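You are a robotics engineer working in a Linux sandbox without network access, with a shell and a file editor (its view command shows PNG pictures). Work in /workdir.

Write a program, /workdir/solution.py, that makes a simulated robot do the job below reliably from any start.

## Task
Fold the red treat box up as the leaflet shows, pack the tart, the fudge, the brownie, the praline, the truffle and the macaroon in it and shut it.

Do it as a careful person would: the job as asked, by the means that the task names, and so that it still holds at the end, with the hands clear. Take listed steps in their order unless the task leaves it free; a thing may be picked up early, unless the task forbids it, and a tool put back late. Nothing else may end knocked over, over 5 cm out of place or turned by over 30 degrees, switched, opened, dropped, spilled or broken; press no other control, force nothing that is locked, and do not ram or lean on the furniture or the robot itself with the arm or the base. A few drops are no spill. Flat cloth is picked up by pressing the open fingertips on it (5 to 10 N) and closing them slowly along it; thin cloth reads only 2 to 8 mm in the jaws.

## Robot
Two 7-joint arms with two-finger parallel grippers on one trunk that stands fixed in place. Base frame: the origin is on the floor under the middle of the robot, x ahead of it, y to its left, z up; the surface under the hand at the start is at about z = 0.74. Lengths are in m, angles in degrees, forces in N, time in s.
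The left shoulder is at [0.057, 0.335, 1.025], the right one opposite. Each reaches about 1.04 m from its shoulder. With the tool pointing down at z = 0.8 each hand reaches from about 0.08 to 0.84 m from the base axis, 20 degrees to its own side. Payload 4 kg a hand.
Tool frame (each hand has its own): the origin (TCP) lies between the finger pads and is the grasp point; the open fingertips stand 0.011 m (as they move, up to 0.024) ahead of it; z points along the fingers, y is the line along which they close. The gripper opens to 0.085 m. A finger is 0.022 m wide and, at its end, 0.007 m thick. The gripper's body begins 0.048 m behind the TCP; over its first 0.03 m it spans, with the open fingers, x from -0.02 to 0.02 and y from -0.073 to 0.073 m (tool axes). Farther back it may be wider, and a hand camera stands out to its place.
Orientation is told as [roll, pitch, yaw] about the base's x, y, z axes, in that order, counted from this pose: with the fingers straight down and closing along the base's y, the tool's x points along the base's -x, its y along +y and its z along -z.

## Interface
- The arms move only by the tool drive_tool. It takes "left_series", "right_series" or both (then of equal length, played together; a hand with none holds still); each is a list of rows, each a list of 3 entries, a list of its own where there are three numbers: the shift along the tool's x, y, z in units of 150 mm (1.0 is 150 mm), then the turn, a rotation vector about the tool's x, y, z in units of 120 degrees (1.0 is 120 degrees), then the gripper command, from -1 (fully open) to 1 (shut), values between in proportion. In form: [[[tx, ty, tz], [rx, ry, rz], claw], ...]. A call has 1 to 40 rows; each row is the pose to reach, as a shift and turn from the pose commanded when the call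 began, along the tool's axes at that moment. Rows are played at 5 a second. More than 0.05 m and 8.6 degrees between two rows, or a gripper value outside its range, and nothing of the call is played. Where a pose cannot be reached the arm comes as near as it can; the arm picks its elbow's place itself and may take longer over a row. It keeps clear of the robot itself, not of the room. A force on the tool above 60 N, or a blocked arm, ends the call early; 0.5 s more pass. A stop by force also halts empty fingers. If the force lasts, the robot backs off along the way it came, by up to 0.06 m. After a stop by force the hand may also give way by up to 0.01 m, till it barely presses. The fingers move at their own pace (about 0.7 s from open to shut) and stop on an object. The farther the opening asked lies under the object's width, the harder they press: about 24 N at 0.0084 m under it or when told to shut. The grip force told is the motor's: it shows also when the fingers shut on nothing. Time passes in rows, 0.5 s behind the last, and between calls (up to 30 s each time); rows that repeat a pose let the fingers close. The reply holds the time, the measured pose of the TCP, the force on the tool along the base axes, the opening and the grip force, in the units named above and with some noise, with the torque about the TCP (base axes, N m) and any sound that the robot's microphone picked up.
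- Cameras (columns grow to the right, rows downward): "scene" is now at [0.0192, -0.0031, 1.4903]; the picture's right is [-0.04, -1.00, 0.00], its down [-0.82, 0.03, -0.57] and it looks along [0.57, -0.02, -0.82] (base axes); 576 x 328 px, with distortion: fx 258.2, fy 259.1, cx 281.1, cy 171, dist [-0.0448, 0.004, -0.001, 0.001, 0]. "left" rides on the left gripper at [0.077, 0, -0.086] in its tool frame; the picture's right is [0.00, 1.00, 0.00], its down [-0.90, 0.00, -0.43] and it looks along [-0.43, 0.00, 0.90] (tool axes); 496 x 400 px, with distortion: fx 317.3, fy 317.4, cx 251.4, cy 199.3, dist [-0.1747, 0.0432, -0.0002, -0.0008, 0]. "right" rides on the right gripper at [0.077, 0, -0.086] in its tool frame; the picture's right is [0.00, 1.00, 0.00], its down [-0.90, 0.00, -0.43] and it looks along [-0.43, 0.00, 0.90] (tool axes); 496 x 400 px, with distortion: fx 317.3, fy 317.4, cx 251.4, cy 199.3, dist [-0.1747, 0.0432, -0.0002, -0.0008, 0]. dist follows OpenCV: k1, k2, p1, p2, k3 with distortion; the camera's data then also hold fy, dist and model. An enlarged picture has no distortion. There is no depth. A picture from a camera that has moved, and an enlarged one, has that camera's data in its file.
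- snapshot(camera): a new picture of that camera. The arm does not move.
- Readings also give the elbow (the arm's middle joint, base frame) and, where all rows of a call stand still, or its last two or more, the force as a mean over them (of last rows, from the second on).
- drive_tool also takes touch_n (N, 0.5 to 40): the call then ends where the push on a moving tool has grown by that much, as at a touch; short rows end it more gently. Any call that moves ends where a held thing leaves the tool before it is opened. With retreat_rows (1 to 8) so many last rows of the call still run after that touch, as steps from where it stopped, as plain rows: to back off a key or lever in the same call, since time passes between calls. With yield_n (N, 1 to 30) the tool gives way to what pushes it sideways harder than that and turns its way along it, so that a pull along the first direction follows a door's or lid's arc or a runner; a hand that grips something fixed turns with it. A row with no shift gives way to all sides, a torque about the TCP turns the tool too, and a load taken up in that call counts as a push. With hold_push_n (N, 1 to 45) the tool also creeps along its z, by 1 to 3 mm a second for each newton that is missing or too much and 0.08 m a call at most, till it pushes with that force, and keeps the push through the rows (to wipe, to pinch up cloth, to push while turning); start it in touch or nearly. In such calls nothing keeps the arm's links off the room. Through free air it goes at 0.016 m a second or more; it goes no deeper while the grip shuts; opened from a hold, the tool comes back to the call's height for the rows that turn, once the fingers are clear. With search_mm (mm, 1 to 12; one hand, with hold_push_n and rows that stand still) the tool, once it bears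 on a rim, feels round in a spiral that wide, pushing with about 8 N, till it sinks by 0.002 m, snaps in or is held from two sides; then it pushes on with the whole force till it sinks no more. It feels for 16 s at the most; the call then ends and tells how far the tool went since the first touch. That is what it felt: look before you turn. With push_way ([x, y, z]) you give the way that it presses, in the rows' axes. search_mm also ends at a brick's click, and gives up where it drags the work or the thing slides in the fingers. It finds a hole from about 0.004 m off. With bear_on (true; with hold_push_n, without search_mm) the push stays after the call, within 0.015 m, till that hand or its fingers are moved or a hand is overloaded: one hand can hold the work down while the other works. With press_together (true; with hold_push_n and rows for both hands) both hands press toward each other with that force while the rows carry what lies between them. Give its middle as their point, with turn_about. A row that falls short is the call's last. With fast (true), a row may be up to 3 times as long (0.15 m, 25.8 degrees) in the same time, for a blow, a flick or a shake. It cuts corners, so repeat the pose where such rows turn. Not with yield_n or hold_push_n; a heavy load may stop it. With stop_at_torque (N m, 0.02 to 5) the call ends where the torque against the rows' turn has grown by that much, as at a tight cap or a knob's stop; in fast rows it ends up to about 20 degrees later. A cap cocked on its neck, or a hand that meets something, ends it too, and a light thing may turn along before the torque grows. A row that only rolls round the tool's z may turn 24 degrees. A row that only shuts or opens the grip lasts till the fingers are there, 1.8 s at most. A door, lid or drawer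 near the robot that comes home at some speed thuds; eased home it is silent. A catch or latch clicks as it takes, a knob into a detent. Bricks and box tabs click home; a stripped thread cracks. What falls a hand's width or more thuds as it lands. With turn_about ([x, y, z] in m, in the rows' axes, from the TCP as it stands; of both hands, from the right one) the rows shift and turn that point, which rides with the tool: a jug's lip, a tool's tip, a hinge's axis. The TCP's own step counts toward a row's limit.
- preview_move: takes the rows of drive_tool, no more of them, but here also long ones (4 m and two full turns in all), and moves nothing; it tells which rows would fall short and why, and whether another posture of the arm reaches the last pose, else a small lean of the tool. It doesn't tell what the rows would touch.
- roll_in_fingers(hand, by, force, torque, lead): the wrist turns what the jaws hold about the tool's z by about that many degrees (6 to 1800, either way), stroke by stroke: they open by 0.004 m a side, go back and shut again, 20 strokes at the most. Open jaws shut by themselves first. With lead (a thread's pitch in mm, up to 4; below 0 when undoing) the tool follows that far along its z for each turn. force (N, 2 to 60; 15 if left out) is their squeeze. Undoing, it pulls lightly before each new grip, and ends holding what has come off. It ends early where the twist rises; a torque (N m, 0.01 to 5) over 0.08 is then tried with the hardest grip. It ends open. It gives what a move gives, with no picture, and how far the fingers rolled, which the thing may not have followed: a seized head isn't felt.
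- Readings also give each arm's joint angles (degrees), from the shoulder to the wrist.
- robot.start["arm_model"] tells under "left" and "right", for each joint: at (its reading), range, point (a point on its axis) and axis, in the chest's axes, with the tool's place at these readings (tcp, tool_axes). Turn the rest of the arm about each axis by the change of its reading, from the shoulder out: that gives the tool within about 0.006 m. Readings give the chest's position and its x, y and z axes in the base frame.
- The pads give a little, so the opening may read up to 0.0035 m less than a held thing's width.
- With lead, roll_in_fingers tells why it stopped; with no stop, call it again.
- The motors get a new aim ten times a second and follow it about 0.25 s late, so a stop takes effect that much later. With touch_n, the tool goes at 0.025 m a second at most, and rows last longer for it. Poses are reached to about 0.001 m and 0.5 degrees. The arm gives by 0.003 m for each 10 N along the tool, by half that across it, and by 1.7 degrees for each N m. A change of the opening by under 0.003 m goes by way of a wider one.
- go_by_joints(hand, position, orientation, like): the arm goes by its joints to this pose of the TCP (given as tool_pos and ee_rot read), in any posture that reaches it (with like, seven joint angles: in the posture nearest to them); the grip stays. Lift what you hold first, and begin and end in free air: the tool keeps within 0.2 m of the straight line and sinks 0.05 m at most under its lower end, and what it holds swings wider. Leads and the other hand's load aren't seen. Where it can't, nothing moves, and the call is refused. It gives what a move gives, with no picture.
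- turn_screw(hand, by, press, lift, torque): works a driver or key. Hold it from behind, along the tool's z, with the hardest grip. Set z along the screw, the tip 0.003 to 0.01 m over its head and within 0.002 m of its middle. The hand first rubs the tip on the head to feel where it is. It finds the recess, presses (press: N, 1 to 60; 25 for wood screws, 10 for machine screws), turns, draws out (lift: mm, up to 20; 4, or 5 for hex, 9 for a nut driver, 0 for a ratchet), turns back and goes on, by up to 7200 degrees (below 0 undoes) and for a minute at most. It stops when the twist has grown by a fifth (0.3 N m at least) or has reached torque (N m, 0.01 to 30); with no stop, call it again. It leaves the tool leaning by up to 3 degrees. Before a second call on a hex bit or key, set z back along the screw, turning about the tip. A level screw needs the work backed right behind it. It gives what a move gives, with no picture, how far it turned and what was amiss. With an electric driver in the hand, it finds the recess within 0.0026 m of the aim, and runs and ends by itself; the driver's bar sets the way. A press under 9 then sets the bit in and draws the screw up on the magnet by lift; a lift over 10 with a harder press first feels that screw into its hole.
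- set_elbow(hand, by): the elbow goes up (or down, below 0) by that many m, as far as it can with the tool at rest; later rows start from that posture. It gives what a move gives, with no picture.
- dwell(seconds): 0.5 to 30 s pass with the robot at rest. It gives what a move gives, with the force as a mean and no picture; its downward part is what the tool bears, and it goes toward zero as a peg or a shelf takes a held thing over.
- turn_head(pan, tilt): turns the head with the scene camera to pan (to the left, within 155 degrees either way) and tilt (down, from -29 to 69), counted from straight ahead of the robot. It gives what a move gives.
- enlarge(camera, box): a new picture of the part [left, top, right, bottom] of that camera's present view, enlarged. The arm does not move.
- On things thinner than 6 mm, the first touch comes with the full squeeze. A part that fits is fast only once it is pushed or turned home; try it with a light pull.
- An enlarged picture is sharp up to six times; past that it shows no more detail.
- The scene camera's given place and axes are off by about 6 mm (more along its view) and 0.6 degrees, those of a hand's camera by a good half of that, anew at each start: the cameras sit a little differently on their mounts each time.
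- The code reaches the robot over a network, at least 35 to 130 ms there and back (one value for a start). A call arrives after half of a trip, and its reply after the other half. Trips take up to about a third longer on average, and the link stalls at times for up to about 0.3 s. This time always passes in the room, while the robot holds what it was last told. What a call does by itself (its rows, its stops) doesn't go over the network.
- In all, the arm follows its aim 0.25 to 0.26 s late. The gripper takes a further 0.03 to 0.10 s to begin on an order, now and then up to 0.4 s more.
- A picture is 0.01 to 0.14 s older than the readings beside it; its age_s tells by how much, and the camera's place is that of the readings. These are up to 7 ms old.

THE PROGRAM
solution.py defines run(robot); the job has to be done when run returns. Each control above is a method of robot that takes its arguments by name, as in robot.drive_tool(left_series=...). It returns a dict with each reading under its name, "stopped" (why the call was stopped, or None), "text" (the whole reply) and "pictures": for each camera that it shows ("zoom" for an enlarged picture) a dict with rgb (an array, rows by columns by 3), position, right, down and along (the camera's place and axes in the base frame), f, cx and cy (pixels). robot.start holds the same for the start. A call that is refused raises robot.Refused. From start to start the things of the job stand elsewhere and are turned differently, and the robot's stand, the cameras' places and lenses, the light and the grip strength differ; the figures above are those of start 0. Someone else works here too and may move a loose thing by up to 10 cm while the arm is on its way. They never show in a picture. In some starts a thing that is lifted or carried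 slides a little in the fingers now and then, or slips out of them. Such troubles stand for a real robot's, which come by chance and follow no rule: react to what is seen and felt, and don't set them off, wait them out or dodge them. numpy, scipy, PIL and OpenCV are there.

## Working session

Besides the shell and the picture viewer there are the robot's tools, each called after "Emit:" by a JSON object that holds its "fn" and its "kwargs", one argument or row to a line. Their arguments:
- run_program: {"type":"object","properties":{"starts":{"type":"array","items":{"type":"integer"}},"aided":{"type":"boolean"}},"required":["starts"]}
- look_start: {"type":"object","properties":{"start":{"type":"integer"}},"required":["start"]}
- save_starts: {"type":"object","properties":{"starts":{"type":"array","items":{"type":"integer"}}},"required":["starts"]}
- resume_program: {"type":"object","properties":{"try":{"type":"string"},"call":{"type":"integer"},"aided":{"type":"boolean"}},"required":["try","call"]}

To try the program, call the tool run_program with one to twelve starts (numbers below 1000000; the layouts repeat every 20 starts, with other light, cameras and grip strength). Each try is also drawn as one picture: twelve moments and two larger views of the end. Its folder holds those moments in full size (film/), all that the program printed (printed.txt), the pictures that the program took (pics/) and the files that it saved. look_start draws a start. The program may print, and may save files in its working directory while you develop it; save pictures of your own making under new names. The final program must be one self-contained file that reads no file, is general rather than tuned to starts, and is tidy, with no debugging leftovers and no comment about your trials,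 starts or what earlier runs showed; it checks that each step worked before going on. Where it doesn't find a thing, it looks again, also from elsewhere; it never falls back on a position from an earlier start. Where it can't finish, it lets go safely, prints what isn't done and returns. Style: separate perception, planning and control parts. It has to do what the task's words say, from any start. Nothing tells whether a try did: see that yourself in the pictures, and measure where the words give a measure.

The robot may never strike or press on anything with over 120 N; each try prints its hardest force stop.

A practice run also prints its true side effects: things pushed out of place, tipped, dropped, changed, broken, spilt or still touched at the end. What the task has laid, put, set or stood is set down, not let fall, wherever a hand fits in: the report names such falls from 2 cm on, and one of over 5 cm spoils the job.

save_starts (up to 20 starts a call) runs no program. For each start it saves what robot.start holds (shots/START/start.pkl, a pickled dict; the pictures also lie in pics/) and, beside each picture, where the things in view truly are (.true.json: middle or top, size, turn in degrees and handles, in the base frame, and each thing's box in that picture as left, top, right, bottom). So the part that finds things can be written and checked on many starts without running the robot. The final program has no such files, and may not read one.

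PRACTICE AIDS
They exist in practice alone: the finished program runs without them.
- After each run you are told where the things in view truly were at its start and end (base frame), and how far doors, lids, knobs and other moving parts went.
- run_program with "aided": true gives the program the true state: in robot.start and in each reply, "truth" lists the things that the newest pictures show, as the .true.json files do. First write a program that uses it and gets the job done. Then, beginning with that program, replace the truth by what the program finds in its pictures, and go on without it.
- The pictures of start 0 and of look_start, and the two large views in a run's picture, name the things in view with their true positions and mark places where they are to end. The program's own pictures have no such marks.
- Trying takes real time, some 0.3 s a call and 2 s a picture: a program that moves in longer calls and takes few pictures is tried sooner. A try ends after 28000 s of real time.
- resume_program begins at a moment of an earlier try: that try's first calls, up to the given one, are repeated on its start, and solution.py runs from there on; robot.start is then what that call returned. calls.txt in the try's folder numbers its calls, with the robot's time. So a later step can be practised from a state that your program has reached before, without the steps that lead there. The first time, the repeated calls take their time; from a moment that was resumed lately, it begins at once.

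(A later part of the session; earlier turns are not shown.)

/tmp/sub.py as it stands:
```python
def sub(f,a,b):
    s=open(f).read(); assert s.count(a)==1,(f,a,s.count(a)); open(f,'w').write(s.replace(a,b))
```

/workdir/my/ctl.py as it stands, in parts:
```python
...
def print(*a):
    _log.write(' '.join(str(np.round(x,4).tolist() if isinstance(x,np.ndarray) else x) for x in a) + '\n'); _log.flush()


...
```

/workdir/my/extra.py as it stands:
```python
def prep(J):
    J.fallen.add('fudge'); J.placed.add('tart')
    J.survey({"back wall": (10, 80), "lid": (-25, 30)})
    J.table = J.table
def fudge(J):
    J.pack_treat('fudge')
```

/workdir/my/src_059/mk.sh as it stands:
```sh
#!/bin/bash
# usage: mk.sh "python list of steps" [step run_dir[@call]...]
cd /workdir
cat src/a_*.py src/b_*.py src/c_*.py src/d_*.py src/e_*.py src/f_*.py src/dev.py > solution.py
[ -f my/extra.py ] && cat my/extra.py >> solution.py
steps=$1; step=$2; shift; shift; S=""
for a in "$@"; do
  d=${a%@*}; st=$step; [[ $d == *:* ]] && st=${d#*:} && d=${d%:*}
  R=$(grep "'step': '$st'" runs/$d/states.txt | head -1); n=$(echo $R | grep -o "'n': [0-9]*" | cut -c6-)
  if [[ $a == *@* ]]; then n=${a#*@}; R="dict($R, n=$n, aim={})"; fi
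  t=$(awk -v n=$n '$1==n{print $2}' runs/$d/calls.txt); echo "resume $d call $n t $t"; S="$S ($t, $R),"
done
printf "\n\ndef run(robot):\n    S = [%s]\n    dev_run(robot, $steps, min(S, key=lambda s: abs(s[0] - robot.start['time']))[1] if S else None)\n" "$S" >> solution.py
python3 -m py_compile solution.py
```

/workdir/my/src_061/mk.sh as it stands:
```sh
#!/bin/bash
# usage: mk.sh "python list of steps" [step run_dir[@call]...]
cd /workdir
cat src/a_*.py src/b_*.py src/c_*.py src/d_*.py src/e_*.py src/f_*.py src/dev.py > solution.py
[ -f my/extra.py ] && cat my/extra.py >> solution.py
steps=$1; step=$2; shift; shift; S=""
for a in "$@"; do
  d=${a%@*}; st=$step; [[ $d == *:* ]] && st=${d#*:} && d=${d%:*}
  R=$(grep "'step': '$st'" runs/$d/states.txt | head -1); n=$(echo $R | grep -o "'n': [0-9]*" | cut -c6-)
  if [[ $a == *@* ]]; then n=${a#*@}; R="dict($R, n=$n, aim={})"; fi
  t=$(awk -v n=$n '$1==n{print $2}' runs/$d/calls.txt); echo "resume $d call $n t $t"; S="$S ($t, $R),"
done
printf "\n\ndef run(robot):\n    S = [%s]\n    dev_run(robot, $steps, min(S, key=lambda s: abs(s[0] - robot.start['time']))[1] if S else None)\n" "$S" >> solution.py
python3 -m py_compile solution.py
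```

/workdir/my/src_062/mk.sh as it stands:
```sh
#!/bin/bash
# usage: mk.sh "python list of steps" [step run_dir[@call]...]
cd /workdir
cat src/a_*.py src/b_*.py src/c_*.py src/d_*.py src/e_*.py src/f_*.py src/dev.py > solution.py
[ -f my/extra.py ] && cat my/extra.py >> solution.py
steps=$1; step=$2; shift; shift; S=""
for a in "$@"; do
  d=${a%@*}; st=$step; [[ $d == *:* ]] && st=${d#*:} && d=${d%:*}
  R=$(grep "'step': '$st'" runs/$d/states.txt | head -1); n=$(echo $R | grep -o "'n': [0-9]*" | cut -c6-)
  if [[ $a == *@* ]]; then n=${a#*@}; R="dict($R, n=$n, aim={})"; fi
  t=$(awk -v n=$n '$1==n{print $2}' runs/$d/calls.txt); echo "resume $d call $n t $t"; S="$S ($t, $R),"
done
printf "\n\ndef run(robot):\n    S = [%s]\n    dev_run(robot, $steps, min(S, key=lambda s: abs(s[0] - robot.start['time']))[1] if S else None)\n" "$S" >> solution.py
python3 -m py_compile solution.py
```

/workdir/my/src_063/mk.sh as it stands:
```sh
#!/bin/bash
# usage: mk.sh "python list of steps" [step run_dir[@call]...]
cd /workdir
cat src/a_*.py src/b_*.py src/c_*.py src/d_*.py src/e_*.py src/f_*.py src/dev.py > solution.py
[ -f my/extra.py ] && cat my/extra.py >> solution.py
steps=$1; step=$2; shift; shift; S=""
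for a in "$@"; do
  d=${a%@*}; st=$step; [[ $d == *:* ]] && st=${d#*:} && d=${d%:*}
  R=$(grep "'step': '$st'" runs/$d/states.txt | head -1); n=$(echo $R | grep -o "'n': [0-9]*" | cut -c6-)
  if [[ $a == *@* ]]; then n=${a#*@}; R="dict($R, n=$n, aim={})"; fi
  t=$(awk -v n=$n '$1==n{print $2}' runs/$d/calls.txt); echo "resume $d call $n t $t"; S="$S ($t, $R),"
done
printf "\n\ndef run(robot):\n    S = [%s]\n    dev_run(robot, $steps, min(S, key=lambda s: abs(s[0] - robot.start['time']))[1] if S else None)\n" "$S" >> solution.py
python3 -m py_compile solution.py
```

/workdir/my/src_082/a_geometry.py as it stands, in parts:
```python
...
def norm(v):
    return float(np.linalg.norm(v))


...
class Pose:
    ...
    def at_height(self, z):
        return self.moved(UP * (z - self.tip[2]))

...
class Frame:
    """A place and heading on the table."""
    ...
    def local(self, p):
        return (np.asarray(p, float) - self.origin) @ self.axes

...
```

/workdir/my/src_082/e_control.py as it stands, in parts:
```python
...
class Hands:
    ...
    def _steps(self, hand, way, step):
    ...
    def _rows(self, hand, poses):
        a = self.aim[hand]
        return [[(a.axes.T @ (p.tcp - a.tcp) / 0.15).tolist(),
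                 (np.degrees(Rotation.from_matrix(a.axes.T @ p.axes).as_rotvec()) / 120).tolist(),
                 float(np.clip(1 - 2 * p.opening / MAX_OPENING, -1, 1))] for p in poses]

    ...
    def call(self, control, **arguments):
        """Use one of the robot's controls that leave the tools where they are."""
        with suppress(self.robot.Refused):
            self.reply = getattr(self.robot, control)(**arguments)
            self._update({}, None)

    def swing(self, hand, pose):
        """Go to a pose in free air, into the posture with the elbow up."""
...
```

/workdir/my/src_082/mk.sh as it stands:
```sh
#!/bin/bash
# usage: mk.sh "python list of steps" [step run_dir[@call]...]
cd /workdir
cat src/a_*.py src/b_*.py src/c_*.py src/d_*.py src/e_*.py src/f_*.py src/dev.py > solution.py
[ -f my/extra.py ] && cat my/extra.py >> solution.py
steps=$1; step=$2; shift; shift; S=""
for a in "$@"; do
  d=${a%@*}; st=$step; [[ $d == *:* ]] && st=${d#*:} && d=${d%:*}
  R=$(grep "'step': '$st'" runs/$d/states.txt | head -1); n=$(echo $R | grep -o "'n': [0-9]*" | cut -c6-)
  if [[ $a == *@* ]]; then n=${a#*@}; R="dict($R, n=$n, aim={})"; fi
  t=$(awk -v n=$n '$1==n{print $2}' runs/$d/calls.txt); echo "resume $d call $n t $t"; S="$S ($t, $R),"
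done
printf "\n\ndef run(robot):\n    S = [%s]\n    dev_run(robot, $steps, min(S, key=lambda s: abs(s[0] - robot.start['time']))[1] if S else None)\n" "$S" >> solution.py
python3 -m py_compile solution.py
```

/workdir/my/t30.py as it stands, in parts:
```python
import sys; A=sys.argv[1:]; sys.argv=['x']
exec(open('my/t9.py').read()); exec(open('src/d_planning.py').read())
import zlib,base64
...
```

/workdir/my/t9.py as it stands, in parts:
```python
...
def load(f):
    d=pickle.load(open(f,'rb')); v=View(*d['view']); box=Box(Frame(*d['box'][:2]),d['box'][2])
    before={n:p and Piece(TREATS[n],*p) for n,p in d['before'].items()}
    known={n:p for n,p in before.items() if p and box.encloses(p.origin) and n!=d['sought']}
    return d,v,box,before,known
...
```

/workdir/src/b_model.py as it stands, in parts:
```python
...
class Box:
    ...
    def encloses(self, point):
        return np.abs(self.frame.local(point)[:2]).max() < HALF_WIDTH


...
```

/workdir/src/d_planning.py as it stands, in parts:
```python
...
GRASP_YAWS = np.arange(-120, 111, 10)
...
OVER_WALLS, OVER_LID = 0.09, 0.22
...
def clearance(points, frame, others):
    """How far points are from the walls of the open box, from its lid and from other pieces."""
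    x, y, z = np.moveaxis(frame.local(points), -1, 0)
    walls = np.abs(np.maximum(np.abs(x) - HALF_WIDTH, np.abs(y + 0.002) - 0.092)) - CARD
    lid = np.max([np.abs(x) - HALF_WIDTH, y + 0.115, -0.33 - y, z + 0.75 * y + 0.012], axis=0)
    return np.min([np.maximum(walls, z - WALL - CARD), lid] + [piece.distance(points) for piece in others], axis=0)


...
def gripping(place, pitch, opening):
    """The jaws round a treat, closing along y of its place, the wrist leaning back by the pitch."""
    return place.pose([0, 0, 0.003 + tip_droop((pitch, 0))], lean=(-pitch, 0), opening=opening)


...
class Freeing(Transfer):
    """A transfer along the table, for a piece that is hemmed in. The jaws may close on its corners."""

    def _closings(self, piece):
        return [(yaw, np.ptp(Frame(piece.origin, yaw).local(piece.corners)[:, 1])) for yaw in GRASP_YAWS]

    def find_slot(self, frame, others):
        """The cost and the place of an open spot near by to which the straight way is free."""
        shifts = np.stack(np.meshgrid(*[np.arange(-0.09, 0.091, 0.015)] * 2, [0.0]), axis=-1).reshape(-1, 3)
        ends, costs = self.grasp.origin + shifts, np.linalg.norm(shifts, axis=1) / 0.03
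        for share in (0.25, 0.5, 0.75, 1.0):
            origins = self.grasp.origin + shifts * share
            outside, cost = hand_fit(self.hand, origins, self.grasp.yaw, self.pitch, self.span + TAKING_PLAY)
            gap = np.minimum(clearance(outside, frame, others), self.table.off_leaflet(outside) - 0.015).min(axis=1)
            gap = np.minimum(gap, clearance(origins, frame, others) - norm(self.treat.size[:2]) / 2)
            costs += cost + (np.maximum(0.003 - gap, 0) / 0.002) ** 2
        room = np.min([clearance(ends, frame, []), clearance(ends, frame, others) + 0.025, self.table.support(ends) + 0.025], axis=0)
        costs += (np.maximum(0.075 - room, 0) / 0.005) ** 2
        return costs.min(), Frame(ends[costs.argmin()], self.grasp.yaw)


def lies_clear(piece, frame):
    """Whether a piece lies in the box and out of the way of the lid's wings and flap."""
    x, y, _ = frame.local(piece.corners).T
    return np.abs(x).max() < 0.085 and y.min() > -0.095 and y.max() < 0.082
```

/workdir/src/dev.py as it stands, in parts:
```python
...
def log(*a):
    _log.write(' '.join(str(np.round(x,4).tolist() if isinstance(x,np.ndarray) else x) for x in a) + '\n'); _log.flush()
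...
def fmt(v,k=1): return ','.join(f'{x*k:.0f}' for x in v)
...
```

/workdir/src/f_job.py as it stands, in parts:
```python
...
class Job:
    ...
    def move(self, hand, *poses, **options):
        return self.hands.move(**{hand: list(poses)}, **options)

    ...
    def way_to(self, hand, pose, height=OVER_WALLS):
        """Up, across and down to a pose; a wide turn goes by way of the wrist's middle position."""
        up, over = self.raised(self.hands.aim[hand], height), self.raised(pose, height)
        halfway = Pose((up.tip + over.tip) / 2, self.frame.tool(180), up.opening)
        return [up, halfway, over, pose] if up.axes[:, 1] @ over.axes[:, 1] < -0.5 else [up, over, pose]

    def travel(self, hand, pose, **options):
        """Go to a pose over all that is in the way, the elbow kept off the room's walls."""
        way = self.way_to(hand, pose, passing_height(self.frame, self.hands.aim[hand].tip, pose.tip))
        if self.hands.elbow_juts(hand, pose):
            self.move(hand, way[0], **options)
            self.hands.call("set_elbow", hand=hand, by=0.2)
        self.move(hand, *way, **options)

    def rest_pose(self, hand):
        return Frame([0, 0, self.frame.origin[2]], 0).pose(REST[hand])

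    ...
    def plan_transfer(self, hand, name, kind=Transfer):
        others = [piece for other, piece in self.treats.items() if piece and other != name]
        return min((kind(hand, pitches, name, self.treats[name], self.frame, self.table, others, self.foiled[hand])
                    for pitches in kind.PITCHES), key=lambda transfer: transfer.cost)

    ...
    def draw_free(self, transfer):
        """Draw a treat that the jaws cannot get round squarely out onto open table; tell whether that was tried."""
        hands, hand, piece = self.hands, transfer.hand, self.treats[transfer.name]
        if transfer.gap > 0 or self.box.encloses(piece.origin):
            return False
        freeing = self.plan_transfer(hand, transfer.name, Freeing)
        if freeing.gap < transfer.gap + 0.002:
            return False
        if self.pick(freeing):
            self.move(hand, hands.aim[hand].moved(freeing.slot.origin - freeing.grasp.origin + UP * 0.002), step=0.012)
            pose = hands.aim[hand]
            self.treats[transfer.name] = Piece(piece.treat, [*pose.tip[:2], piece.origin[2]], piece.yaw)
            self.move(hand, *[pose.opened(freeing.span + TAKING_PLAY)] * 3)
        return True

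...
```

```bash
cd /workdir; sed -n '/^def tint/,$p' src/c_perception.py; cat my/t9.py; cat my/t11.py
```

```text
def tint(rgb):
    """Lightness, red over green and green over blue, all as logarithms."""
    red, green, blue = np.moveaxis(np.log(rgb + 6.0), -1, 0)
    return np.stack([(red + green + blue) / 3, red - green, green - blue], axis=-1)


def hull(points):
    """The outline round points of a plan in mm, its area and its middle."""
    outline = cv2.convexHull((points[:, :2] * 1000).astype(np.float32))
    moments = cv2.moments(outline)
    return outline, moments["m00"], vec(moments["m10"], moments["m01"], 0) / moments["m00"] / 1000


class Blob:
    """A patch in a plan that is neither table nor card, or one end of such a patch."""

    def __init__(self, plan, mask, colour, is_whole):
        self.plan, self.tint, self.is_whole = plan, colour, is_whole
        self.outline, self.area, middle = hull(plan.points[mask])
        self.middle = middle + UP * plan.height
        self.fullness = min(1.0, mask.sum() * (plan.pixel * 1000) ** 2 / self.area / 1.03)

    def as_treat(self, treat, box):
        """How badly the patch fits a treat, and the piece that it would be."""
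        def seen_at(place):
            return hull(self.plan.at_height(place.point(treat.shape), self.plan.height))

        def overlap(place):
            outline, area, _ = seen_at(place)
            common = cv2.intersectConvexConvex(outline, self.outline)[0]
            return common / (area + self.area - common)

        foot = vec(*self.middle[:2], box.frame.origin[2] + CARD * box.encloses(self.middle))
        foot += (self.middle - seen_at(Frame(foot, 0))[2]) * (1, 1, 0)
        place = max((Frame(foot, yaw) for yaw in ([0] if treat.is_round else range(0, 180, 3))), key=overlap)
        colour = norm((self.tint - treat.tint) / (0.3, 0.1, 0.15)) if treat.is_upright else 1.6 + max(0.15 - self.tint[1], 0) / 0.04
        return colour + 7 * (1 - overlap(place) * self.fullness) + 0.4 * (not self.is_whole), Piece(treat, place.origin, place.yaw)


def strangeness(plan, card, bare):
    """How far each cell's colour is from the table's and the card's, 1 being clearly apart; and the table's tint."""
    tints = tint(plan.rgb)
    ground = np.median(tints[bare], axis=0)
    around = cv2.medianBlur((np.where(bare, tints[..., 0], ground[0]) * 40).astype(np.uint8), 61) / 40
    from_table = np.maximum.reduce([(tints[..., 0] - np.maximum(around, ground[0])) / 0.26,
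                                    (tints[..., 1] - ground[1]) / 0.13, (tints[..., 2] - ground[2]) / 0.26])
    reds = tints[plan.shown & card & (plan.redness > 0.3)]
    red = np.median(reds, axis=0) if len(reds) > 200 else ground + (0, 1.1, 0)
    from_card = np.maximum((red[1] - tints[..., 1]) / 0.33, (tints[..., 2] - red[2]) / 0.55)
    return np.minimum(np.where(grown(~card, 4), from_table, 9), np.where(grown(card, 4), from_card, 9)), ground


def ends_of(plan, patch):
    """The two ends of a patch that is long enough for two treats, cut off at several lengths."""
    spots = plan.points[..., :2]
    along = spots @ np.linalg.eigh(np.cov(spots[patch].T))[1][:, 1]
    low, high = along[patch].min(), along[patch].max()
    return [patch & (depth < length) for depth in (along - low, high - along) for length in (0.034, 0.042, 0.049)
            if high - low > max(0.064, length + 0.018)]


def find_blobs(view, box, table, middle, reach, known):
    """Patches of a treat's size on the table or in the box, within reach (m) of a point, apart from known pieces."""
    plan = Plan(view, middle[:2] - reach, middle[:2] + reach, box.frame.origin[2] + 0.011, 0.0015)
    card, support = plan.silhouette(box) > 0, table.support(plan.points)
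    seen = plan.shown & (support > 0)
    bare = seen & ~grown(card, 6) & (plan.redness < 0.06)
    if bare.sum() < 200:
        return []
    strange, ground = strangeness(plan, card, bare)
    seen &= plan.covered(*(piece.corners for piece in known)) == 0
    blobs = []
    for level in (0.75, 1.0, 1.5):
        mask = (seen & (strange > level)).astype(np.uint8)
        for hole in cv2.findContours(mask, cv2.RETR_LIST, cv2.CHAIN_APPROX_SIMPLE)[0]:
            if cv2.contourArea(hole) * plan.pixel ** 2 < 0.002:
                cv2.drawContours(mask, [hole], 0, 1, cv2.FILLED)
        count, labels = cv2.connectedComponents(grown(~grown(mask == 0, 4), 4).astype(np.uint8))
        for patch in (labels == label for label in range(1, count)):
            whole = plan.shown[grown(patch, 2)].all() and patch[1:-1, 1:-1].sum() == patch.sum()
            alone = support[patch].mean() > 0.015 and np.median(strange[grown(patch, 6) & ~grown(patch, 2)]) < 0.7
            if whole and alone and patch.sum() * plan.pixel ** 2 < 0.008:
                parts = [patch] + ([] if card[grown(patch, 4)].any() else ends_of(plan, patch))
                blobs += [Blob(plan, grown(part, 1) & (mask > 0), tint(plan.rgb[~grown(~part, 2)].mean(axis=0)) - ground, part is patch)
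                          for part in parts if 0.0003 < part.sum() * plan.pixel ** 2 < 0.004]
    return blobs


def surprise(last, piece):
    """What it adds to a piece's misfit that the treat was last seen elsewhere, or takes off that it was seen there."""
    return 0.0 if last is None else (-1.5, 0.5, np.inf)[np.searchsorted([0.025, 0.13], norm(last.origin - piece.origin))]


def name_blobs(blobs, expected, fallen, box):
    """The treats that these patches can be; expected gives each as it was last seen, or None. Fallen ones may lie any way up."""
    fits, found = [], {}
    for name, last in expected.items():
        for treat in [TREATS[name]] + (TREATS[name].tumbled() if name in fallen else []):
            for misfit, piece in (blob.as_treat(treat, box) for blob in blobs):
                fits.append((misfit + surprise(last, piece), name, piece))
    for misfit, name, piece in sorted(fits, key=lambda fit: fit[0]):
        if misfit < WORST_MISFIT and name not in found and all(norm(piece.origin - taken.origin) > 0.025 for taken in found.values()):
            found[name] = piece
    return found


def find_top(view, piece):
    """The way in which the top of the rolling treat points, from where its red case shows."""
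    radius, height, slope, red, around = np.array([(*ring, a) for ring in ROLLER_RINGS for a in range(0, 360, 20)]).T
    skin = np.stack([radius * cosd(around), radius * sind(around), height])
    normals = np.stack([sind(slope) * cosd(around), sind(slope) * sind(around), cosd(slope)])
    evenly = np.stack([np.arccos(np.linspace(1, -1, 500)), np.radians(137.5) * np.arange(500)], axis=1)
    poses = Rotation.from_euler("yz", evenly).as_matrix()
    middle = piece.origin + UP * 0.014
    shown = radius * np.maximum(unit(view.eye - middle) @ poses @ normals - 0.15, 0)
    pixels = view.project(middle + (poses @ skin).transpose(0, 2, 1))
    play = vec(-1, 0, 1) * 0.0025 * view.focal[0] / norm(view.eye - middle)
    fits = [np.average((sample(view.redness, pixels + (x, y)) > 0.26) == red, axis=1, weights=shown) for x in play for y in play]
    return poses[np.max(fits, axis=0).argmax(), :, 2]


def red_beyond(view, box):
    """The area (m2) of card that a view shows close round the model's outline, but outside it."""
    plan = Plan(view, box.frame.origin[:2] - 0.25, box.frame.origin[:2] + 0.25, box.frame.origin[2], 0.001)
    card = plan.silhouette(box)
    return np.sum(grown(card, 25) & ~grown(card, 4) & plan.shown & (plan.redness > 0.26)) * plan.pixel ** 2


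class Eyes:
    """Takes pictures and keeps track of the box in them."""

    def __init__(self, robot, hands):
        self.robot, self.hands = robot, hands
        self.errors = {camera: np.zeros(6) for camera in CAMERA_SPREAD}
        self.wide = None

    def snap(self, camera):
        picture = self.robot.snapshot(camera=camera)["pictures"][camera]
        view = View(camera, picture, self.hands.balls(), self.errors[camera])
        self.wide = view if camera == "scene" else self.wide
        return view

    def zoom(self, points, margin=9):
        pixels = self.wide.project(points)
        low = np.clip(pixels.min(axis=0) - margin, 0, self.wide.size - 40)
        high = np.clip(pixels.max(axis=0) + margin, low + 40, self.wide.size)
        picture = self.robot.enlarge(camera="scene", box=[int(v) for v in (*low, *high)])["pictures"]["zoom"]
        return View("scene", picture, self.hands.balls(), self.errors["scene"])

    def zoom_on(self, box):
        return self.zoom(np.vstack([box.point(name, panel.corners) for name, panel in PANELS.items()]))

    @staticmethod
    def _steady(views, box, names, reaches):
        """The box fitted by the named panels, and the share of their rims that the pictures bear out."""
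        box = fit_box(views, box, names, [name for name in names if box.angles[name]], reaches=reaches)
        marks = agreement(views, box, names)
        return box, marks.mean() if marks.sum() > 25 else 0.0

    def locate(self, box, names, reach):
        """Search the table for the box. Panels other than the named ones may have moved, and then mislead along its length."""
        rough = find_box(self.snap("scene"), box, reach, 60)
        view, best, most = self.zoom_on(rough), None, SURE
        for frame in (Frame(near.point([0, y, 0]), near.yaw) for y in (0, -0.02, 0.02, -0.04, 0.04) for near in (rough.frame, box.frame)):
            fitted, share = self._steady([view], Box(frame, box.angles), names, (0.016, 0.008, 0.004, 0.002))
            if share > most:
                best, most = fitted, share
            if most > 0.85:
                break
        if best is None:
            raise Failure("the box is not to be seen")
        return best

    def calibrate(self, views, box):
        """Find the cameras' true mounts from several views of the flat blank."""
        errors = dict(self.errors)
        box = fit_box(views, box, list(PANELS), errors=errors, reaches=(0.02, 0.012, 0.008, 0.004, 0.002, 0.002))
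        for view in views:
            edges = Edges(view, box, list(PANELS))
            expected = len(edges)
            if len(edges.find(0.002)) <= SURE * expected:
                raise Failure("the cameras do not agree on where the blank is")
        self.errors = errors
        self.wide.mount(errors["scene"])
        return box

    def survey(self, box, search, hands=()):
        """The box as it is now; search gives the range of angles of each panel that may have moved."""
        steady = [name for name in PANELS if name not in with_offspring(search)]
        views = [self.zoom_on(box)] + [self.snap(hand) for hand in hands]
        fitted, share = self._steady(views, box, steady, (0.008, 0.004, 0.002))
        if share <= SURE:
            fitted = self.locate(box, steady, 0.2)
            views[0] = self.zoom_on(fitted)
        for name, (low, high) in search.items():
            fitted = search_fold(views, fitted, with_offspring([name], search), low, high)
        folds = [name for name in PANELS if fitted.angles[name] or name in search]
        return fit_box(views, fitted, list(PANELS), folds, reaches=(0.003, 0.003, 0.002))
__name__='x'
exec(open('my/tp.py').read())
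np.set_printoptions(suppress=True,linewidth=200)
class TB(Table):
    def __init__(s,top):
        s.top=top; s.plan=Plan.__new__(Plan); s.plan.low=vec(.1,-.95); s.plan.pixel=.005
import os; V=os.environ.get("V")
def load(f):
    d=pickle.load(open(f,'rb')); v=View(*d['view']); box=Box(Frame(*d['box'][:2]),d['box'][2])
    before={n:p and Piece(TREATS[n],*p) for n,p in d['before'].items()}
    known={n:p for n,p in before.items() if p and box.encloses(p.origin) and n!=d['sought']}
    return d,v,box,before,known
def detect(f):
    d,v,box,before,known=load(f)
    blobs=find_blobs(v,box,TB(d['top']),d['middle'],d['reach'],known.values())
    return d,v,box,blobs,name_blobs(blobs,{n:p for n,p in before.items() if n not in known},d.get('fallen',set()),box)
def show(f):
    d,v,box,blobs,got=detect(f)
    im=v.picture['rgb'].copy()
    for b in blobs:
        o=b.outline[:,0]/1000; o=np.c_[o,np.full(len(o),b.plan.height)]
        cv2.polylines(im,[np.round(v.project(o)).astype(np.int32)],True,(0,255,255),1)
        if V: print(f[-8:],np.round(b.middle[:2],3),b.tint.round(2),' '.join(f'{n[:4]} {b.as_treat(t,box)[0]:.1f}' for n,t in TREATS.items()))
    print(f[-9:],d['sought'],' '.join(f"{n[:4]}{np.round((p.origin-d['truth'][n]['centre'])[:2]*1000)}"+('' if TREATS[n].is_round else f"{wrap(p.yaw-d['truth'][n]['yaw'],90):.0f}") for n,p in got.items()))
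    for n,t in TREATS.items():
        if n in d['truth']:
            cv2.circle(im,tuple(int(x) for x in v.project(vec(*d['truth'][n]['centre']))),2,(255,0,255),-1)
    return im
if len(sys.argv)>2 and sys.argv[0].endswith('t9.py'):
    montage([show(f'runs/{sys.argv[1]}/tr{int(k):02d}.pkl') for k in sys.argv[2:]],2)
import sys,glob; args=sys.argv[1:]; sys.argv=sys.argv[:1]
exec(open('my/t9.py').read())
R={}
for a in args:
  for f in sorted(glob.glob(f'runs/{a}*/tr*.pkl')):
    d,v,box,before,known=load(f); n=d['sought']
    if n not in d['truth']: continue
    c=vec(*d['truth'][n]['centre']); blobs=find_blobs(v,box,TB(d['top']),d['middle'],d['reach'],known)
    fits=[b.as_treat(TREATS[n],box)+(b,) for b in blobs if norm((b.middle-c)[:2])<.025]
    key=(n,v.camera,bool(box.encloses(c)))
    if not fits: print(f,key,'none'); continue
    m,p,b=min(fits,key=lambda x:x[0]); e=(p.origin-c)[:2]*1000
    R.setdefault(key,[]).append([m,*e,0 if TREATS[n].is_round else wrap(p.yaw-d['truth'][n]['yaw'],90),*b.tint,np.median([x[0] for x in fits]+[9]*(3-len(fits)))])
    if m>3 or norm(e)>4 and v.camera=='left': print(f,key,round(m,1),e.round(),b.tint.round(2))
for k,r in sorted(R.items()):
    r=np.array(r); print(k,len(r),'misfit %.1f max %.1f med-level max %.1f'%(r[:,0].mean(),r[:,0].max(),r[:,-1].max()),'err',r[:,1:4].mean(0).round(1),np.abs(r[:,1:4]).max(0).round(0),'tint',r[:,4:7].mean(0).round(2))
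```

```bash
cd /workdir; cat my/tp.py; V=1 python3 my/t9.py 085_start148 4 6 8 2
```

```text
import pickle,sys,time
exec(open('src/a_geometry.py').read()+open('src/b_model.py').read()+open('src/c_perception.py').read())
from PIL import Image
def T_of(t): return {x['name'].replace('red treat box ','').replace('red treat ',''):x for x in t}
def draw(view,box,names=None,scale=1):
    im=cv2.resize(view.picture['rgb'],None,fx=scale,fy=scale,interpolation=cv2.INTER_CUBIC)
    e=Edges(view,box,names or list(PANELS)); a=e.agreement()
    for p,g in zip(e.pixels,a): cv2.circle(im,tuple(int(x) for x in np.round(((p+.5)*scale-.5)*8)),8,(0,255,255) if g>.5 else (0,0,255),-1,cv2.LINE_AA,3)
    return im
def montage(ims,c=3,name='my/m1.png'):
    w=max(i.shape[1] for i in ims);h=max(i.shape[0] for i in ims)
    W=Image.new('RGB',(w*min(c,len(ims)),h*((len(ims)+c-1)//c)))
    for i,im in enumerate(ims): W.paste(Image.fromarray(im),(i%c*w,i//c*h))
    W.save(name)
if __name__=='__main__':
    allv=[]
    for s in (0,7):
        data=pickle.load(open(f'runs/038_start{s}/views.pkl','rb'))
        b=T_of(data[0][2])['box']; true=Frame([*b['centre'][:2],.74],b['yaw']%360-180)
        views=[View(c,p,[],np.zeros(6)) for c,p,t,tp in data[1:]]
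        errors={}; t=time.time()
        box=fit_box(views,Box(true),list(PANELS),errors=errors,reaches=(.02,.012,.008,.004,.002,.002))
        print(s,round(time.time()-t,1),np.round(true.local(box.frame.origin)*1000,1),round(box.frame.yaw-true.yaw,2))
        for c,e in errors.items(): print('  ',c,np.round(e[:3]*1000,1),np.round(e[3:],2))
        for v in views:
            e=Edges(v,box,list(PANELS)); n=len(e); a=e.agreement().mean(); e.find(.003); m=e.misses(box); print('    ',v.camera,n,len(e),round(a,2),np.round([np.median(m),np.median(np.abs(m))],2))
        allv.append((views,box))
    pickle.dump([([(v.camera,v.picture,v.eye,v.axes) for v in vs],(b.frame.origin,b.frame.yaw)) for vs,b in allv],open('my/cal.pkl','wb'))
    montage([draw(v,allv[0][1]) for v in allv[0][0][:6]])
tr04.pkl [0.566 0.046] [0.07 0.14 0.09] tart 6.9 fudg 3.2 brow 5.3 pral 5.7 truf 8.6 maca 4.8
tr04.pkl [0.567 0.046] [0.1  0.14 0.09] tart 6.7 fudg 2.8 brow 5.1 pral 5.3 truf 8.5 maca 4.3
/tr04.pkl fudge fudg[ 2. -6.]-27
tr06.pkl [0.57  0.047] [0.02 0.16 0.13] tart 6.2 fudg 3.1 brow 4.7 pral 5.0 truf 8.2 maca 4.3
tr06.pkl [0.57  0.048] [0.05 0.17 0.14] tart 6.0 fudg 2.8 brow 4.7 pral 4.7 truf 8.2 maca 4.0
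/tr06.pkl fudge fudg[ 3. -5.]-3
tr08.pkl [0.497 0.182] [-0.78  0.27 -0.04] tart 4.1 fudg 5.4 brow 1.6 pral 4.6 truf 4.9 maca 5.1
tr08.pkl [0.572 0.094] [ 0.31  0.09 -0.02] tart 7.2 fudg 2.1 brow 5.5 pral 5.7 truf 8.8 maca 4.4
tr08.pkl [0.655 0.064] [-0.86  0.3   0.02] tart 5.8 fudg 7.5 brow 4.2 pral 6.0 truf 2.1 maca 5.8
tr08.pkl [0.498 0.182] [-0.78  0.27 -0.04] tart 4.0 fudg 5.4 brow 1.8 pral 4.4 truf 4.9 maca 4.9
tr08.pkl [0.573 0.095] [ 0.32  0.09 -0.03] tart 7.4 fudg 1.9 brow 5.9 pral 5.9 truf 8.5 maca 4.2
tr08.pkl [0.655 0.064] [-0.86  0.3   0.02] tart 6.0 fudg 7.6 brow 4.3 pral 6.2 truf 1.9 maca 6.0
tr08.pkl [0.497 0.182] [-0.77  0.28 -0.04] tart 4.1 fudg 5.5 brow 2.0 pral 4.4 truf 4.8 maca 4.8
tr08.pkl [0.655 0.064] [-0.85  0.29  0.02] tart 6.1 fudg 7.7 brow 4.4 pral 6.2 truf 1.8 maca 6.0
/tr08.pkl fudge brow[ 2. -2.]-10 truf[ 1. -2.] fudg[ 2. -2.]1
tr02.pkl [0.496 0.182] [-0.65  0.31 -0.04] tart 3.7 fudg 5.0 brow 1.1 pral 4.1 truf 4.9 maca 4.9
tr02.pkl [0.655 0.063] [-0.76  0.45  0.07] tart 3.3 fudg 7.3 brow 4.2 pral 4.3 truf 3.0 maca 4.7
tr02.pkl [0.709 0.271] [0.24 0.21 0.09] tart 4.6 fudg 2.4 brow 5.0 pral 2.7 truf 6.9 maca 1.3
tr02.pkl [0.741 0.168] [-0.12  0.36  0.29] tart 3.2 fudg 3.9 brow 3.8 pral 1.9 truf 6.7 maca 3.7
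tr02.pkl [0.496 0.182] [-0.64  0.32 -0.04] tart 3.6 fudg 5.1 brow 1.5 pral 3.9 truf 4.7 maca 4.6
tr02.pkl [0.552 0.045] [-0.2   0.26  0.26] tart 7.0 fudg 6.0 brow 6.4 pral 5.8 truf 8.3 maca 6.1
tr02.pkl [0.654 0.063] [-0.79  0.47  0.07] tart 3.8 fudg 7.8 brow 4.9 pral 5.0 truf 2.7 maca 5.5
tr02.pkl [0.709 0.27 ] [0.25 0.22 0.09] tart 5.0 fudg 2.7 brow 5.5 pral 2.9 truf 6.6 maca 0.9
tr02.pkl [0.741 0.168] [-0.11  0.36  0.29] tart 2.8 fudg 4.0 brow 4.1 pral 1.5 truf 6.5 maca 3.4
tr02.pkl [0.496 0.182] [-0.63  0.33 -0.04] tart 3.7 fudg 5.5 brow 2.2 pral 3.8 truf 4.1 maca 4.1
tr02.pkl [0.567 0.049] [-0.04  0.26  0.26] tart 4.8 fudg 3.1 brow 4.7 pral 3.4 truf 7.4 maca 3.6
tr02.pkl [0.654 0.064] [-0.81  0.49  0.08] tart 4.4 fudg 8.3 brow 5.5 pral 5.7 truf 2.2 maca 6.3
tr02.pkl [0.708 0.269] [0.28 0.22 0.1 ] tart 6.6 fudg 3.5 brow 6.8 pral 4.5 truf 5.2 maca 2.3
tr02.pkl [0.74  0.168] [-0.11  0.37  0.3 ] tart 2.5 fudg 4.4 brow 4.6 pral 0.8 truf 6.2 maca 2.8
/tr02.pkl fudge pral[-1. -4.] maca[-3. -6.] brow[ 2. -2.]2 truf[-1. -3.] fudg[ 2. -4.]0
```

View /workdir/my/m1.png

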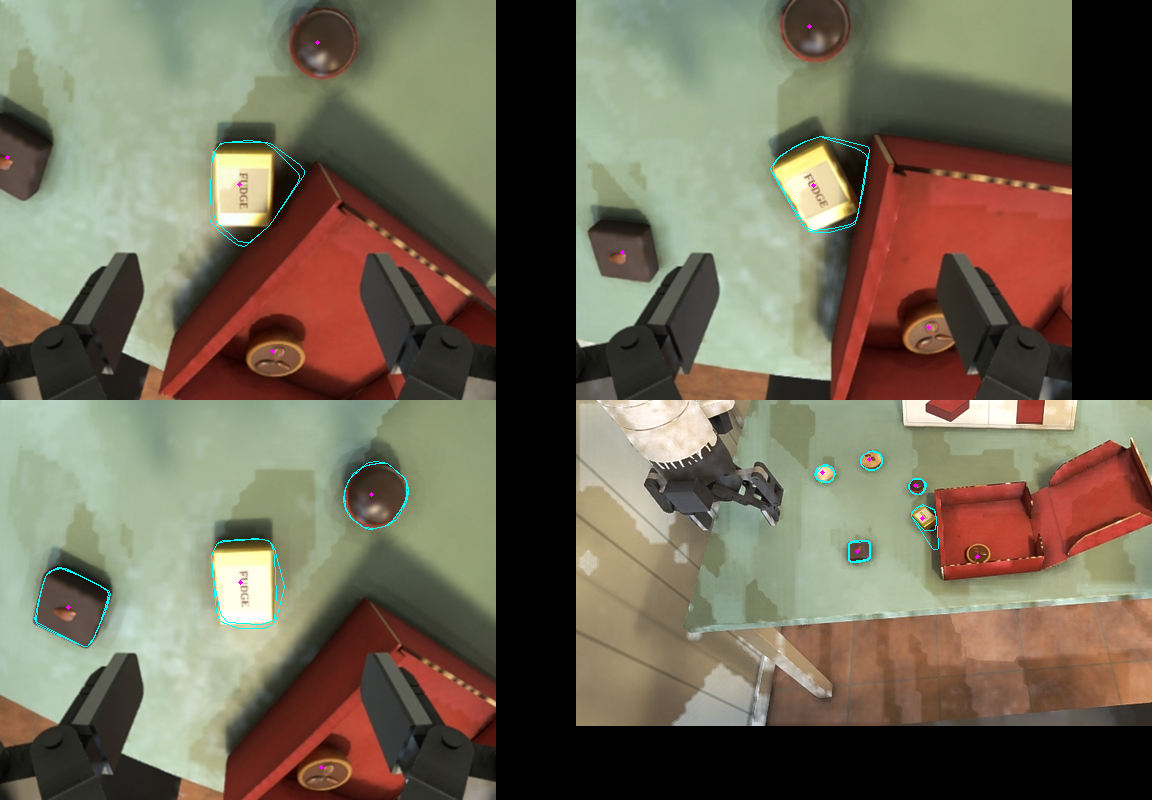

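```bash
cd /workdir; python3 - <<'E'
import sys; sys.path.insert(0,'/tmp')
from sub import sub
sub('src/d_planning.py','''    """A transfer along the table, for a piece that is hemmed in. The jaws may close on its corners."""

    def _closings(self, piece):
        return [(yaw, np.ptp(Frame(piece.origin, yaw).local(piece.corners)[:, 1])) for yaw in GRASP_YAWS]
''','''    """A transfer along the table, for an oblong piece that is hemmed in. The jaws may close on its corners."""

    def _closings(self, piece):
        return [(yaw, norm(piece.treat.size[:2])) for yaw in GRASP_YAWS]
''')
sub('src/f_job.py','''        if transfer.gap > 0 or self.box.encloses(piece.origin):
            return False
        freeing = self.plan_transfer(hand, transfer.name, Freeing)
        if freeing.gap < transfer.gap + 0.002:
            return False
''','''        if piece.treat.is_round or self.box.encloses(piece.origin) or not is_hemmed_in(transfer, self.frame):
            return False
        freeing = self.plan_transfer(hand, transfer.name, Freeing)
        if freeing.gap < min(transfer.gap, 0.002):
            return False
''')
sub('src/d_planning.py','''def lies_clear(piece, frame):''','''def is_hemmed_in(transfer, frame):
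    """Whether the jaws lack room round a piece, or it lies so near a wall that the shadow there blurs its outline."""
    return transfer.gap < 0 or len(transfer.foiled) > 1 or clearance(transfer.grasp.origin, frame, []) < 0.045


def lies_clear(piece, frame):''')
E
cat >> my/extra.py <<'E'
def right_probe(J):
    H = J.hands
    log('NOTE ranges', [j['range'] for j in J.hands.robot.start['arm_model']['right']['joints']] if 'arm_model' in J.hands.robot.start and 'joints' in J.hands.robot.start['arm_model']['right'] else str(J.hands.robot.start.get('arm_model'))[:1500])
    J.travel('left', J.rest_pose('left'))
    for yaw, pitch in ((33, 5), (-57, 0), (90, 0), (-90, 10), (110, 0), (-120, 0)):
        log('NOTE probe', yaw, pitch)
        try:
            J.travel('right', gripping(Frame([0.569, 0.052, 0.74], yaw), pitch, 0.06).at_height(0.83))
            J.travel('right', J.rest_pose('right'))
        except Failure as e:
            log('FAIL', e, H.reply['text'][-600:])
            H.swing('right', J.rest_pose('right')); 
E
python3 - <<'E'
import pickle
d=pickle.load(open('/workdir/shots/8/start.pkl','rb')); m=d['arm_model']
for h in m: print(h, str(m[h])[:900])
E
src/mk.sh "[prep, right_probe]" pack 083_start148
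```

```text
left {'at': [33.15, 26.04, 50.64, 92.05, -20.9, 71.82, -158.78], 'range': [[-175.0, 175.0], [-126.0, 126.0], [-175.0, 175.0], [2.0, 145.0], [-175.0, 175.0], [-117.0, 117.0], [-175.0, 175.0]], 'point': [[0.06, 0.33, -0.1284], [0.0629, 0.3345, 0.0], [0.1438, 0.2893, 0.189], [0.2226, 0.233, 0.3759], [0.4088, 0.2989, 0.309], [0.5027, 0.3352, 0.2761], [0.503, 0.3352, 0.1087]], 'axis': [[0.0, 0.0, -1.0], [0.5469, 0.8372, 0.0], [0.3676, -0.2401, 0.8985], [-0.2348, 0.9108, 0.3395], [0.8861, 0.3442, -0.3104], [-0.3619, 0.9322, 0.0004], [0.0015, 0.001, -1.0]], 'slides': [False, False, False, False, False, False, False], 'tcp': [0.5032, 0.3354, -0.0334], 'tool_axes': [[-1.0, 0.0, -0.0015], [0.0, 1.0, 0.001], [0.0015, 0.001, -1.0]]}
right {'at': [-13.53, 30.27, -50.09, 79.77, 23.07, 80.51, 143.57], 'range': [[-175.0, 175.0], [-126.0, 126.0], [-175.0, 175.0], [2.0, 145.0], [-175.0, 175.0], [-117.0, 117.0], [-175.0, 175.0]], 'point': [[0.06, -0.33, -0.1284], [0.0587, -0.3352, 0.0], [0.1604, -0.3662, 0.1817], [0.2603, -0.3861, 0.3659], [0.4226, -0.2591, 0.334], [0.5066, -0.1969, 0.3165], [0.5065, -0.1968, 0.1491]], 'axis': [[0.0, 0.0, 1.0], [0.2339, 0.9723, 0.0], [-0.4901, 0.1179, -0.8637], [-0.494, 0.7788, 0.3866], [-0.7938, -0.5854, 0.1648], [-0.5935, 0.8048, 0.0001], [0.0, -0.0001, 1.0]], 'slides': [False, False, False, False, False, False, False], 'tcp': [0.5065, -0.1968, 0.007], 'tool_axes': [[-1.0, 0.0005, 0.0], [0.0005, 1.0, 0.0001], [0.0, 0.0001, -1.0]]}
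resume 083_start148 call 262 t 429.8
```

Emit:
{"fn": "resume_program", "kwargs": {
  "try": "083_start148",
  "call": 262,
  "aided": true
}}

```text
start 148: the program ran to its end; ended at 498 s after 21 calls; force stops 0; side effects: none; picture: runs/086_start148/film.png
truly, at the start (base frame, m): red treat box middle [0.524, -0.184, 0.741], turned -174.0 degrees; tart middle [0.533, 0.26, 0.749], turned -105.0 degrees; red treat box inside top [0.525, -0.186, 0.743], turned -174.0 degrees; fudge middle [0.635, 0.168, 0.749], turned -112.0 degrees; brownie middle [0.495, 0.184, 0.749], turned -86.0 degrees; praline middle [0.745, 0.172, 0.748], turned -171.0 degrees; truffle middle [0.654, 0.067, 0.753], turned -13.0 degrees; macaroon middle [0.711, 0.276, 0.752], turned 21.0 degrees; red treat box front wall middle [0.511, -0.06, 0.741], turned to -0.0 degrees (shut 90.0, open 0.0); red treat box right side middle [0.406, -0.197, 0.741], turned to 0.0 degrees (shut 90.0, open 0.0); red treat box left side middle [0.643, -0.171, 0.741], turned to 0.0 degrees (shut 90.0, open 0.0); red treat box wall top middle [0.508, -0.03, 0.741], turned to -0.0 degrees (shut 90.0, open 0.0); red treat box back wall middle [0.538, -0.308, 0.741], turned to -0.0 degrees (shut 90.0, open 0.0); red treat box right front ear middle [0.393, -0.075, 0.741], turned to -0.0 degrees (shut 90.0, open 0.0); red treat box left front ear middle [0.629, -0.049, 0.741], turned to -0.0 degrees (shut 90.0, open 0.0); red treat box inner wall middle [0.504, 0.0, 0.741], turned to -0.0 degrees (shut 90.0, open 0.0)
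truly, at the end (base frame, m): red treat box middle [0.513, -0.075, 0.741], turned -178.0 degrees; tart middle [0.462, -0.053, 0.752], turned -94.0 degrees; red treat box inside top [0.513, -0.077, 0.743], turned -178.0 degrees; fudge middle [0.566, 0.053, 0.749], turned -144.0 degrees; brownie middle [0.495, 0.184, 0.749], turned -86.0 degrees; praline middle [0.745, 0.172, 0.748], turned -171.0 degrees; truffle middle [0.654, 0.067, 0.753], turned -13.0 degrees; macaroon middle [0.711, 0.276, 0.752], turned 21.0 degrees; red treat box lid flap middle [0.522, -0.358, 0.899], turned to 77.7 degrees (shut 90.0, open 0.0); red treat box right lid wing middle [0.433, -0.285, 0.846], turned to 90.6 degrees (shut 90.0, open 0.0); red treat box lid middle [0.52, -0.292, 0.826], turned to -0.7 degrees (shut 90.0, open 0.0); red treat box wall top middle [0.51, 0.018, 0.797], turned to 82.6 degrees (shut 90.0, open 0.0); red treat box front wall middle [0.51, 0.022, 0.769], turned to 89.5 degrees (shut 90.0, open 0.0); red treat box inner wall middle [0.511, 0.015, 0.77], turned to 96.6 degrees (shut 90.0, open 0.0); red treat box left lid wing middle [0.607, -0.279, 0.846], turned to 89.6 degrees (shut 90.0, open 0.0); red treat box left front ear middle [0.573, 0.02, 0.769], turned to 89.6 degrees (shut 90.0, open 0.0)
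truly, parts that move: red treat box front wall turns from 90 (shut) to 0 (open) degrees: -0 at the start, -0 to 89.5 on the way, 89.5 at the end; red treat box right side turns from 90 (shut) to 0 (open) degrees: 0 at the start, 0 to 89.8 on the way, 89.8 at the end; red treat box left side turns from 90 (shut) to 0 (open) degrees: 0 at the start, 0 to 89.6 on the way, 89.6 at the end; red treat box wall top turns from 90 (shut) to 0 (open) degrees: -0 at the start, -0 to 82.6 on the way, 82.6 at the end; red treat box back wall turns from 90 (shut) to 0 (open) degrees: -0 at the start, -0 to 35.5 on the way, 35.5 at the end; red treat box right front ear turns from 90 (shut) to 0 (open) degrees: -0 at the start, -0 to -0 on the way, -0 at the end; red treat box left front ear turns from 90 (shut) to 0 (open) degrees: -0 at the start, -0 to 89.6 on the way, 89.6 at the end; red treat box inner wall turns from 90 (shut) to 0 (open) degrees: -0 at the start, -0 to 96.6 on the way, 96.6 at the end
```

```bash
cd /workdir; sed 's/| .*box(/| box(/' runs/086_start148/log.txt | cut -c1-330
```

```text
STEP prep #263 t430 at 514,-76,740 1.0 J 42,48,2,62,-1,70,-42 -40,54,-9,77,-22,72,-45
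SV1 #264 moved(2,-0,0.8) err(-3,1,0.2) bw=34? fbe=85 ffe=90 fs=90 fwg=89? flap=79 fw=91 iw=100/97 lid=1? nbe=86? nfe=90? ns=90 nwg=91? wt=84 ag 0.85/303 pics 1 cpu 0.9
STEP right_probe #264 t430 at 516,-76,740 1.8 J 42,48,2,62,-1,70,-42 -40,54,-9,77,-22,72,-45
NOTE ranges {'left': {'at': [-11.64, 25.27, -39.01, 84.14, 16.06, 76.25, 151.53], 'range': [[-175.0, 175.0], [-126.0, 126.0], [-175.0, 175.0], [2.0, 145.0], [-175.0, 175.0], [-117.0, 117.0], [-175.0, 175.0]], 'point': [[0.06, 0.33, -0.1284], [0.0589, 0.3353, 0.0], [0.1456, 0.3596, 0.1902], [0.231, 0.3722, 0.3822], [0.4064, 0.27,
  travel #265 t434 L(-104,370,269)F(-0,0,0) R(-0,-391,60)F(1,1,-0) | box(-3,1,0) JR -40,54,-9,77,-22,72,-45 E 318,-552,1277
NOTE probe 33 5
  travel #266 t440 L(-104,370,269)F(-1,-0,-0) R(57,127,90)F(-0,1,-0)w60.4g0 | box(-3,1,0) JR 25,54,-28,64,26,63,-20 E 371,-196,1274
  travel #267 t441 L(-104,370,269)F(-0,0,-0) R(57,127,221)F(-0,0,-1)w60.4g0 | box(-3,1,0) JR 26,48,-29,51,22,81,-15 E 339,-198,1310
  travel #268 t442 L(-104,370,269)F(0,-1,0) R(57,127,221)F(-0,0,1)w60.4g0 | box(-3,1,0) JR 28,47,-24,51,18,80,-13 E 335,-191,1314
  travel #269 t446 L(-104,370,269)F(0,0,-0) R(-170,-470,269)F(-1,1,-1) | box(-3,1,0) JR -38,10,-2,98,0,72,36 E 113,-378,1438
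NOTE probe -57 0
  travel #270 t451 L(-104,370,269)F(-1,-0,0) R(58,128,90)F(1,0,-0)w59.9g0 | box(-3,1,0) JR 34,55,-8,55,7,70,-98 E 351,-144,1267
  travel #271 t455 L(-104,370,269)F(0,0,-1) R(-172,-470,270)F(0,-0,-1) | box(-3,1,0) JR -37,10,-1,98,0,72,37 E 114,-381,1442
NOTE probe 90 0
  travel #272 t460 L(-104,370,269)F(-0,-1,-0) R(58,126,89)F(-1,-0,-1)w59.9g0 | box(-3,1,0) JR 25,58,-30,55,26,72,40 E 385,-187,1252
  travel #273 t462 L(-104,370,269)F(-1,-1,-0) R(57,127,220)F(2,0,-0)w59.9g0 | box(-3,1,0) JR 28,53,-30,40,23,91,43 E 354,-182,1282
  travel #274 t463 L(-104,370,269)F(0,0,0) R(57,127,221)F(-0,-0,0)w60.2g0 | box(-3,1,0) JR 30,52,-23,40,18,90,46 E 350,-174,1286
  travel #275 t468 L(-104,370,269)F(-1,-0,0) R(-170,-469,270)F(-0,0,0) | box(-3,1,0) JR -31,10,6,98,-1,72,38 E 121,-373,1440
NOTE probe -90 10
  travel #276 t473 L(-104,370,269)F(-0,0,0) R(56,126,90)F(-0,-1,0)w60.0g0 | box(-3,1,0) JR 53,63,39,44,-26,85,-118 E 293,-34,1210
  travel #277 t478 L(-104,370,269)F(-0,-1,0) R(-169,-467,270)F(0,-0,-0) | box(-3,1,0) JR -33,10,4,98,-1,72,37 E 117,-376,1439
NOTE probe 110 0
  travel #278 t482 L(-103,370,269)F(-0,-0,-0) R(56,125,89)F(-1,-1,-0)w60.5g0 | box(-3,1,0) JR 26,57,-26,56,23,72,61 E 376,-181,1254
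  travel #279 t483 L(-103,370,269)F(1,-1,0) R(56,125,220)F(0,0,-0)w60.5g0 | box(-3,1,0) JR 28,52,-27,41,20,90,64 E 352,-180,1289
  travel #280 t485 L(-104,370,269)F(-1,-0,0) R(56,125,220)F(-0,0,1)w60.5g0 | box(-3,1,0) JR 32,51,-16,42,12,89,68 E 338,-165,1292
  travel #281 t489 L(-104,369,270)F(1,1,0) R(-170,-469,269)F(-0,-0,0) | box(-3,1,0) JR -22,10,17,98,-3,72,40 E 127,-363,1436
NOTE probe -120 0
  travel #282 t494 L(-104,369,270)F(-1,-1,-0) R(60,127,91)F(0,-0,-0)w60.8g0 | box(-3,1,0) JR 59,65,64,57,-55,84,-130 E 266,-2,1198
  travel #283 t498 L(-104,369,270)F(-0,0,0) R(-171,-470,271)F(0,-0,1) | box(-3,1,0) JR -44,10,-9,97,2,72,35 E 109,-385,1441
STEP END #283 t498 at 516,-76,740 1.8 J 12,6,7,102,-1,72,-5 -44,10,-9,97,2,72,35
DONE t498 at 516,-76,740 1.8
```

```bash
cd /workdir; cat >> my/extra.py <<'E'
def right_back(J):
    H = J.hands
    def show(tag):
        r = H.reply; log('NOTE', tag, 'pos', fmt(r['right_tool_pos'], 1000), 'rot', fmt(r['right_ee_rot']), 'J', fmt(r['right_joint angles']), 'E', fmt(r['right_elbow'], 1000), 'L', fmt(r['left_tool_pos'], 1000), fmt(r['left_elbow'], 1000), [l for l in r['text'].split('\n') if l and not l.startswith(('time', 'left', 'right', 'chest', 'head'))])
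    show('start')
    rest = J.rest_pose('right')
    way = J.way_to('right', rest, OVER_LID)
    J.move('right', way[0]); show('up')
    log('NOTE preview', H.robot.preview_move(right_series=H._rows('right', H._steps('right', way, 0.045)))['text'])
    H.call('set_elbow', hand='right', by=0.2); show('elbow')
    log('NOTE preview', H.robot.preview_move(right_series=H._rows('right', H._steps('right', way, 0.045)))['text'])
    try: J.move('right', *way)
    except Failure as e: log('FAIL', e)
    show('moved')
E
src/mk.sh "[right_back]" pack 083_start148@343
```

```text
resume 083_start148 call 343 t 576.2
```

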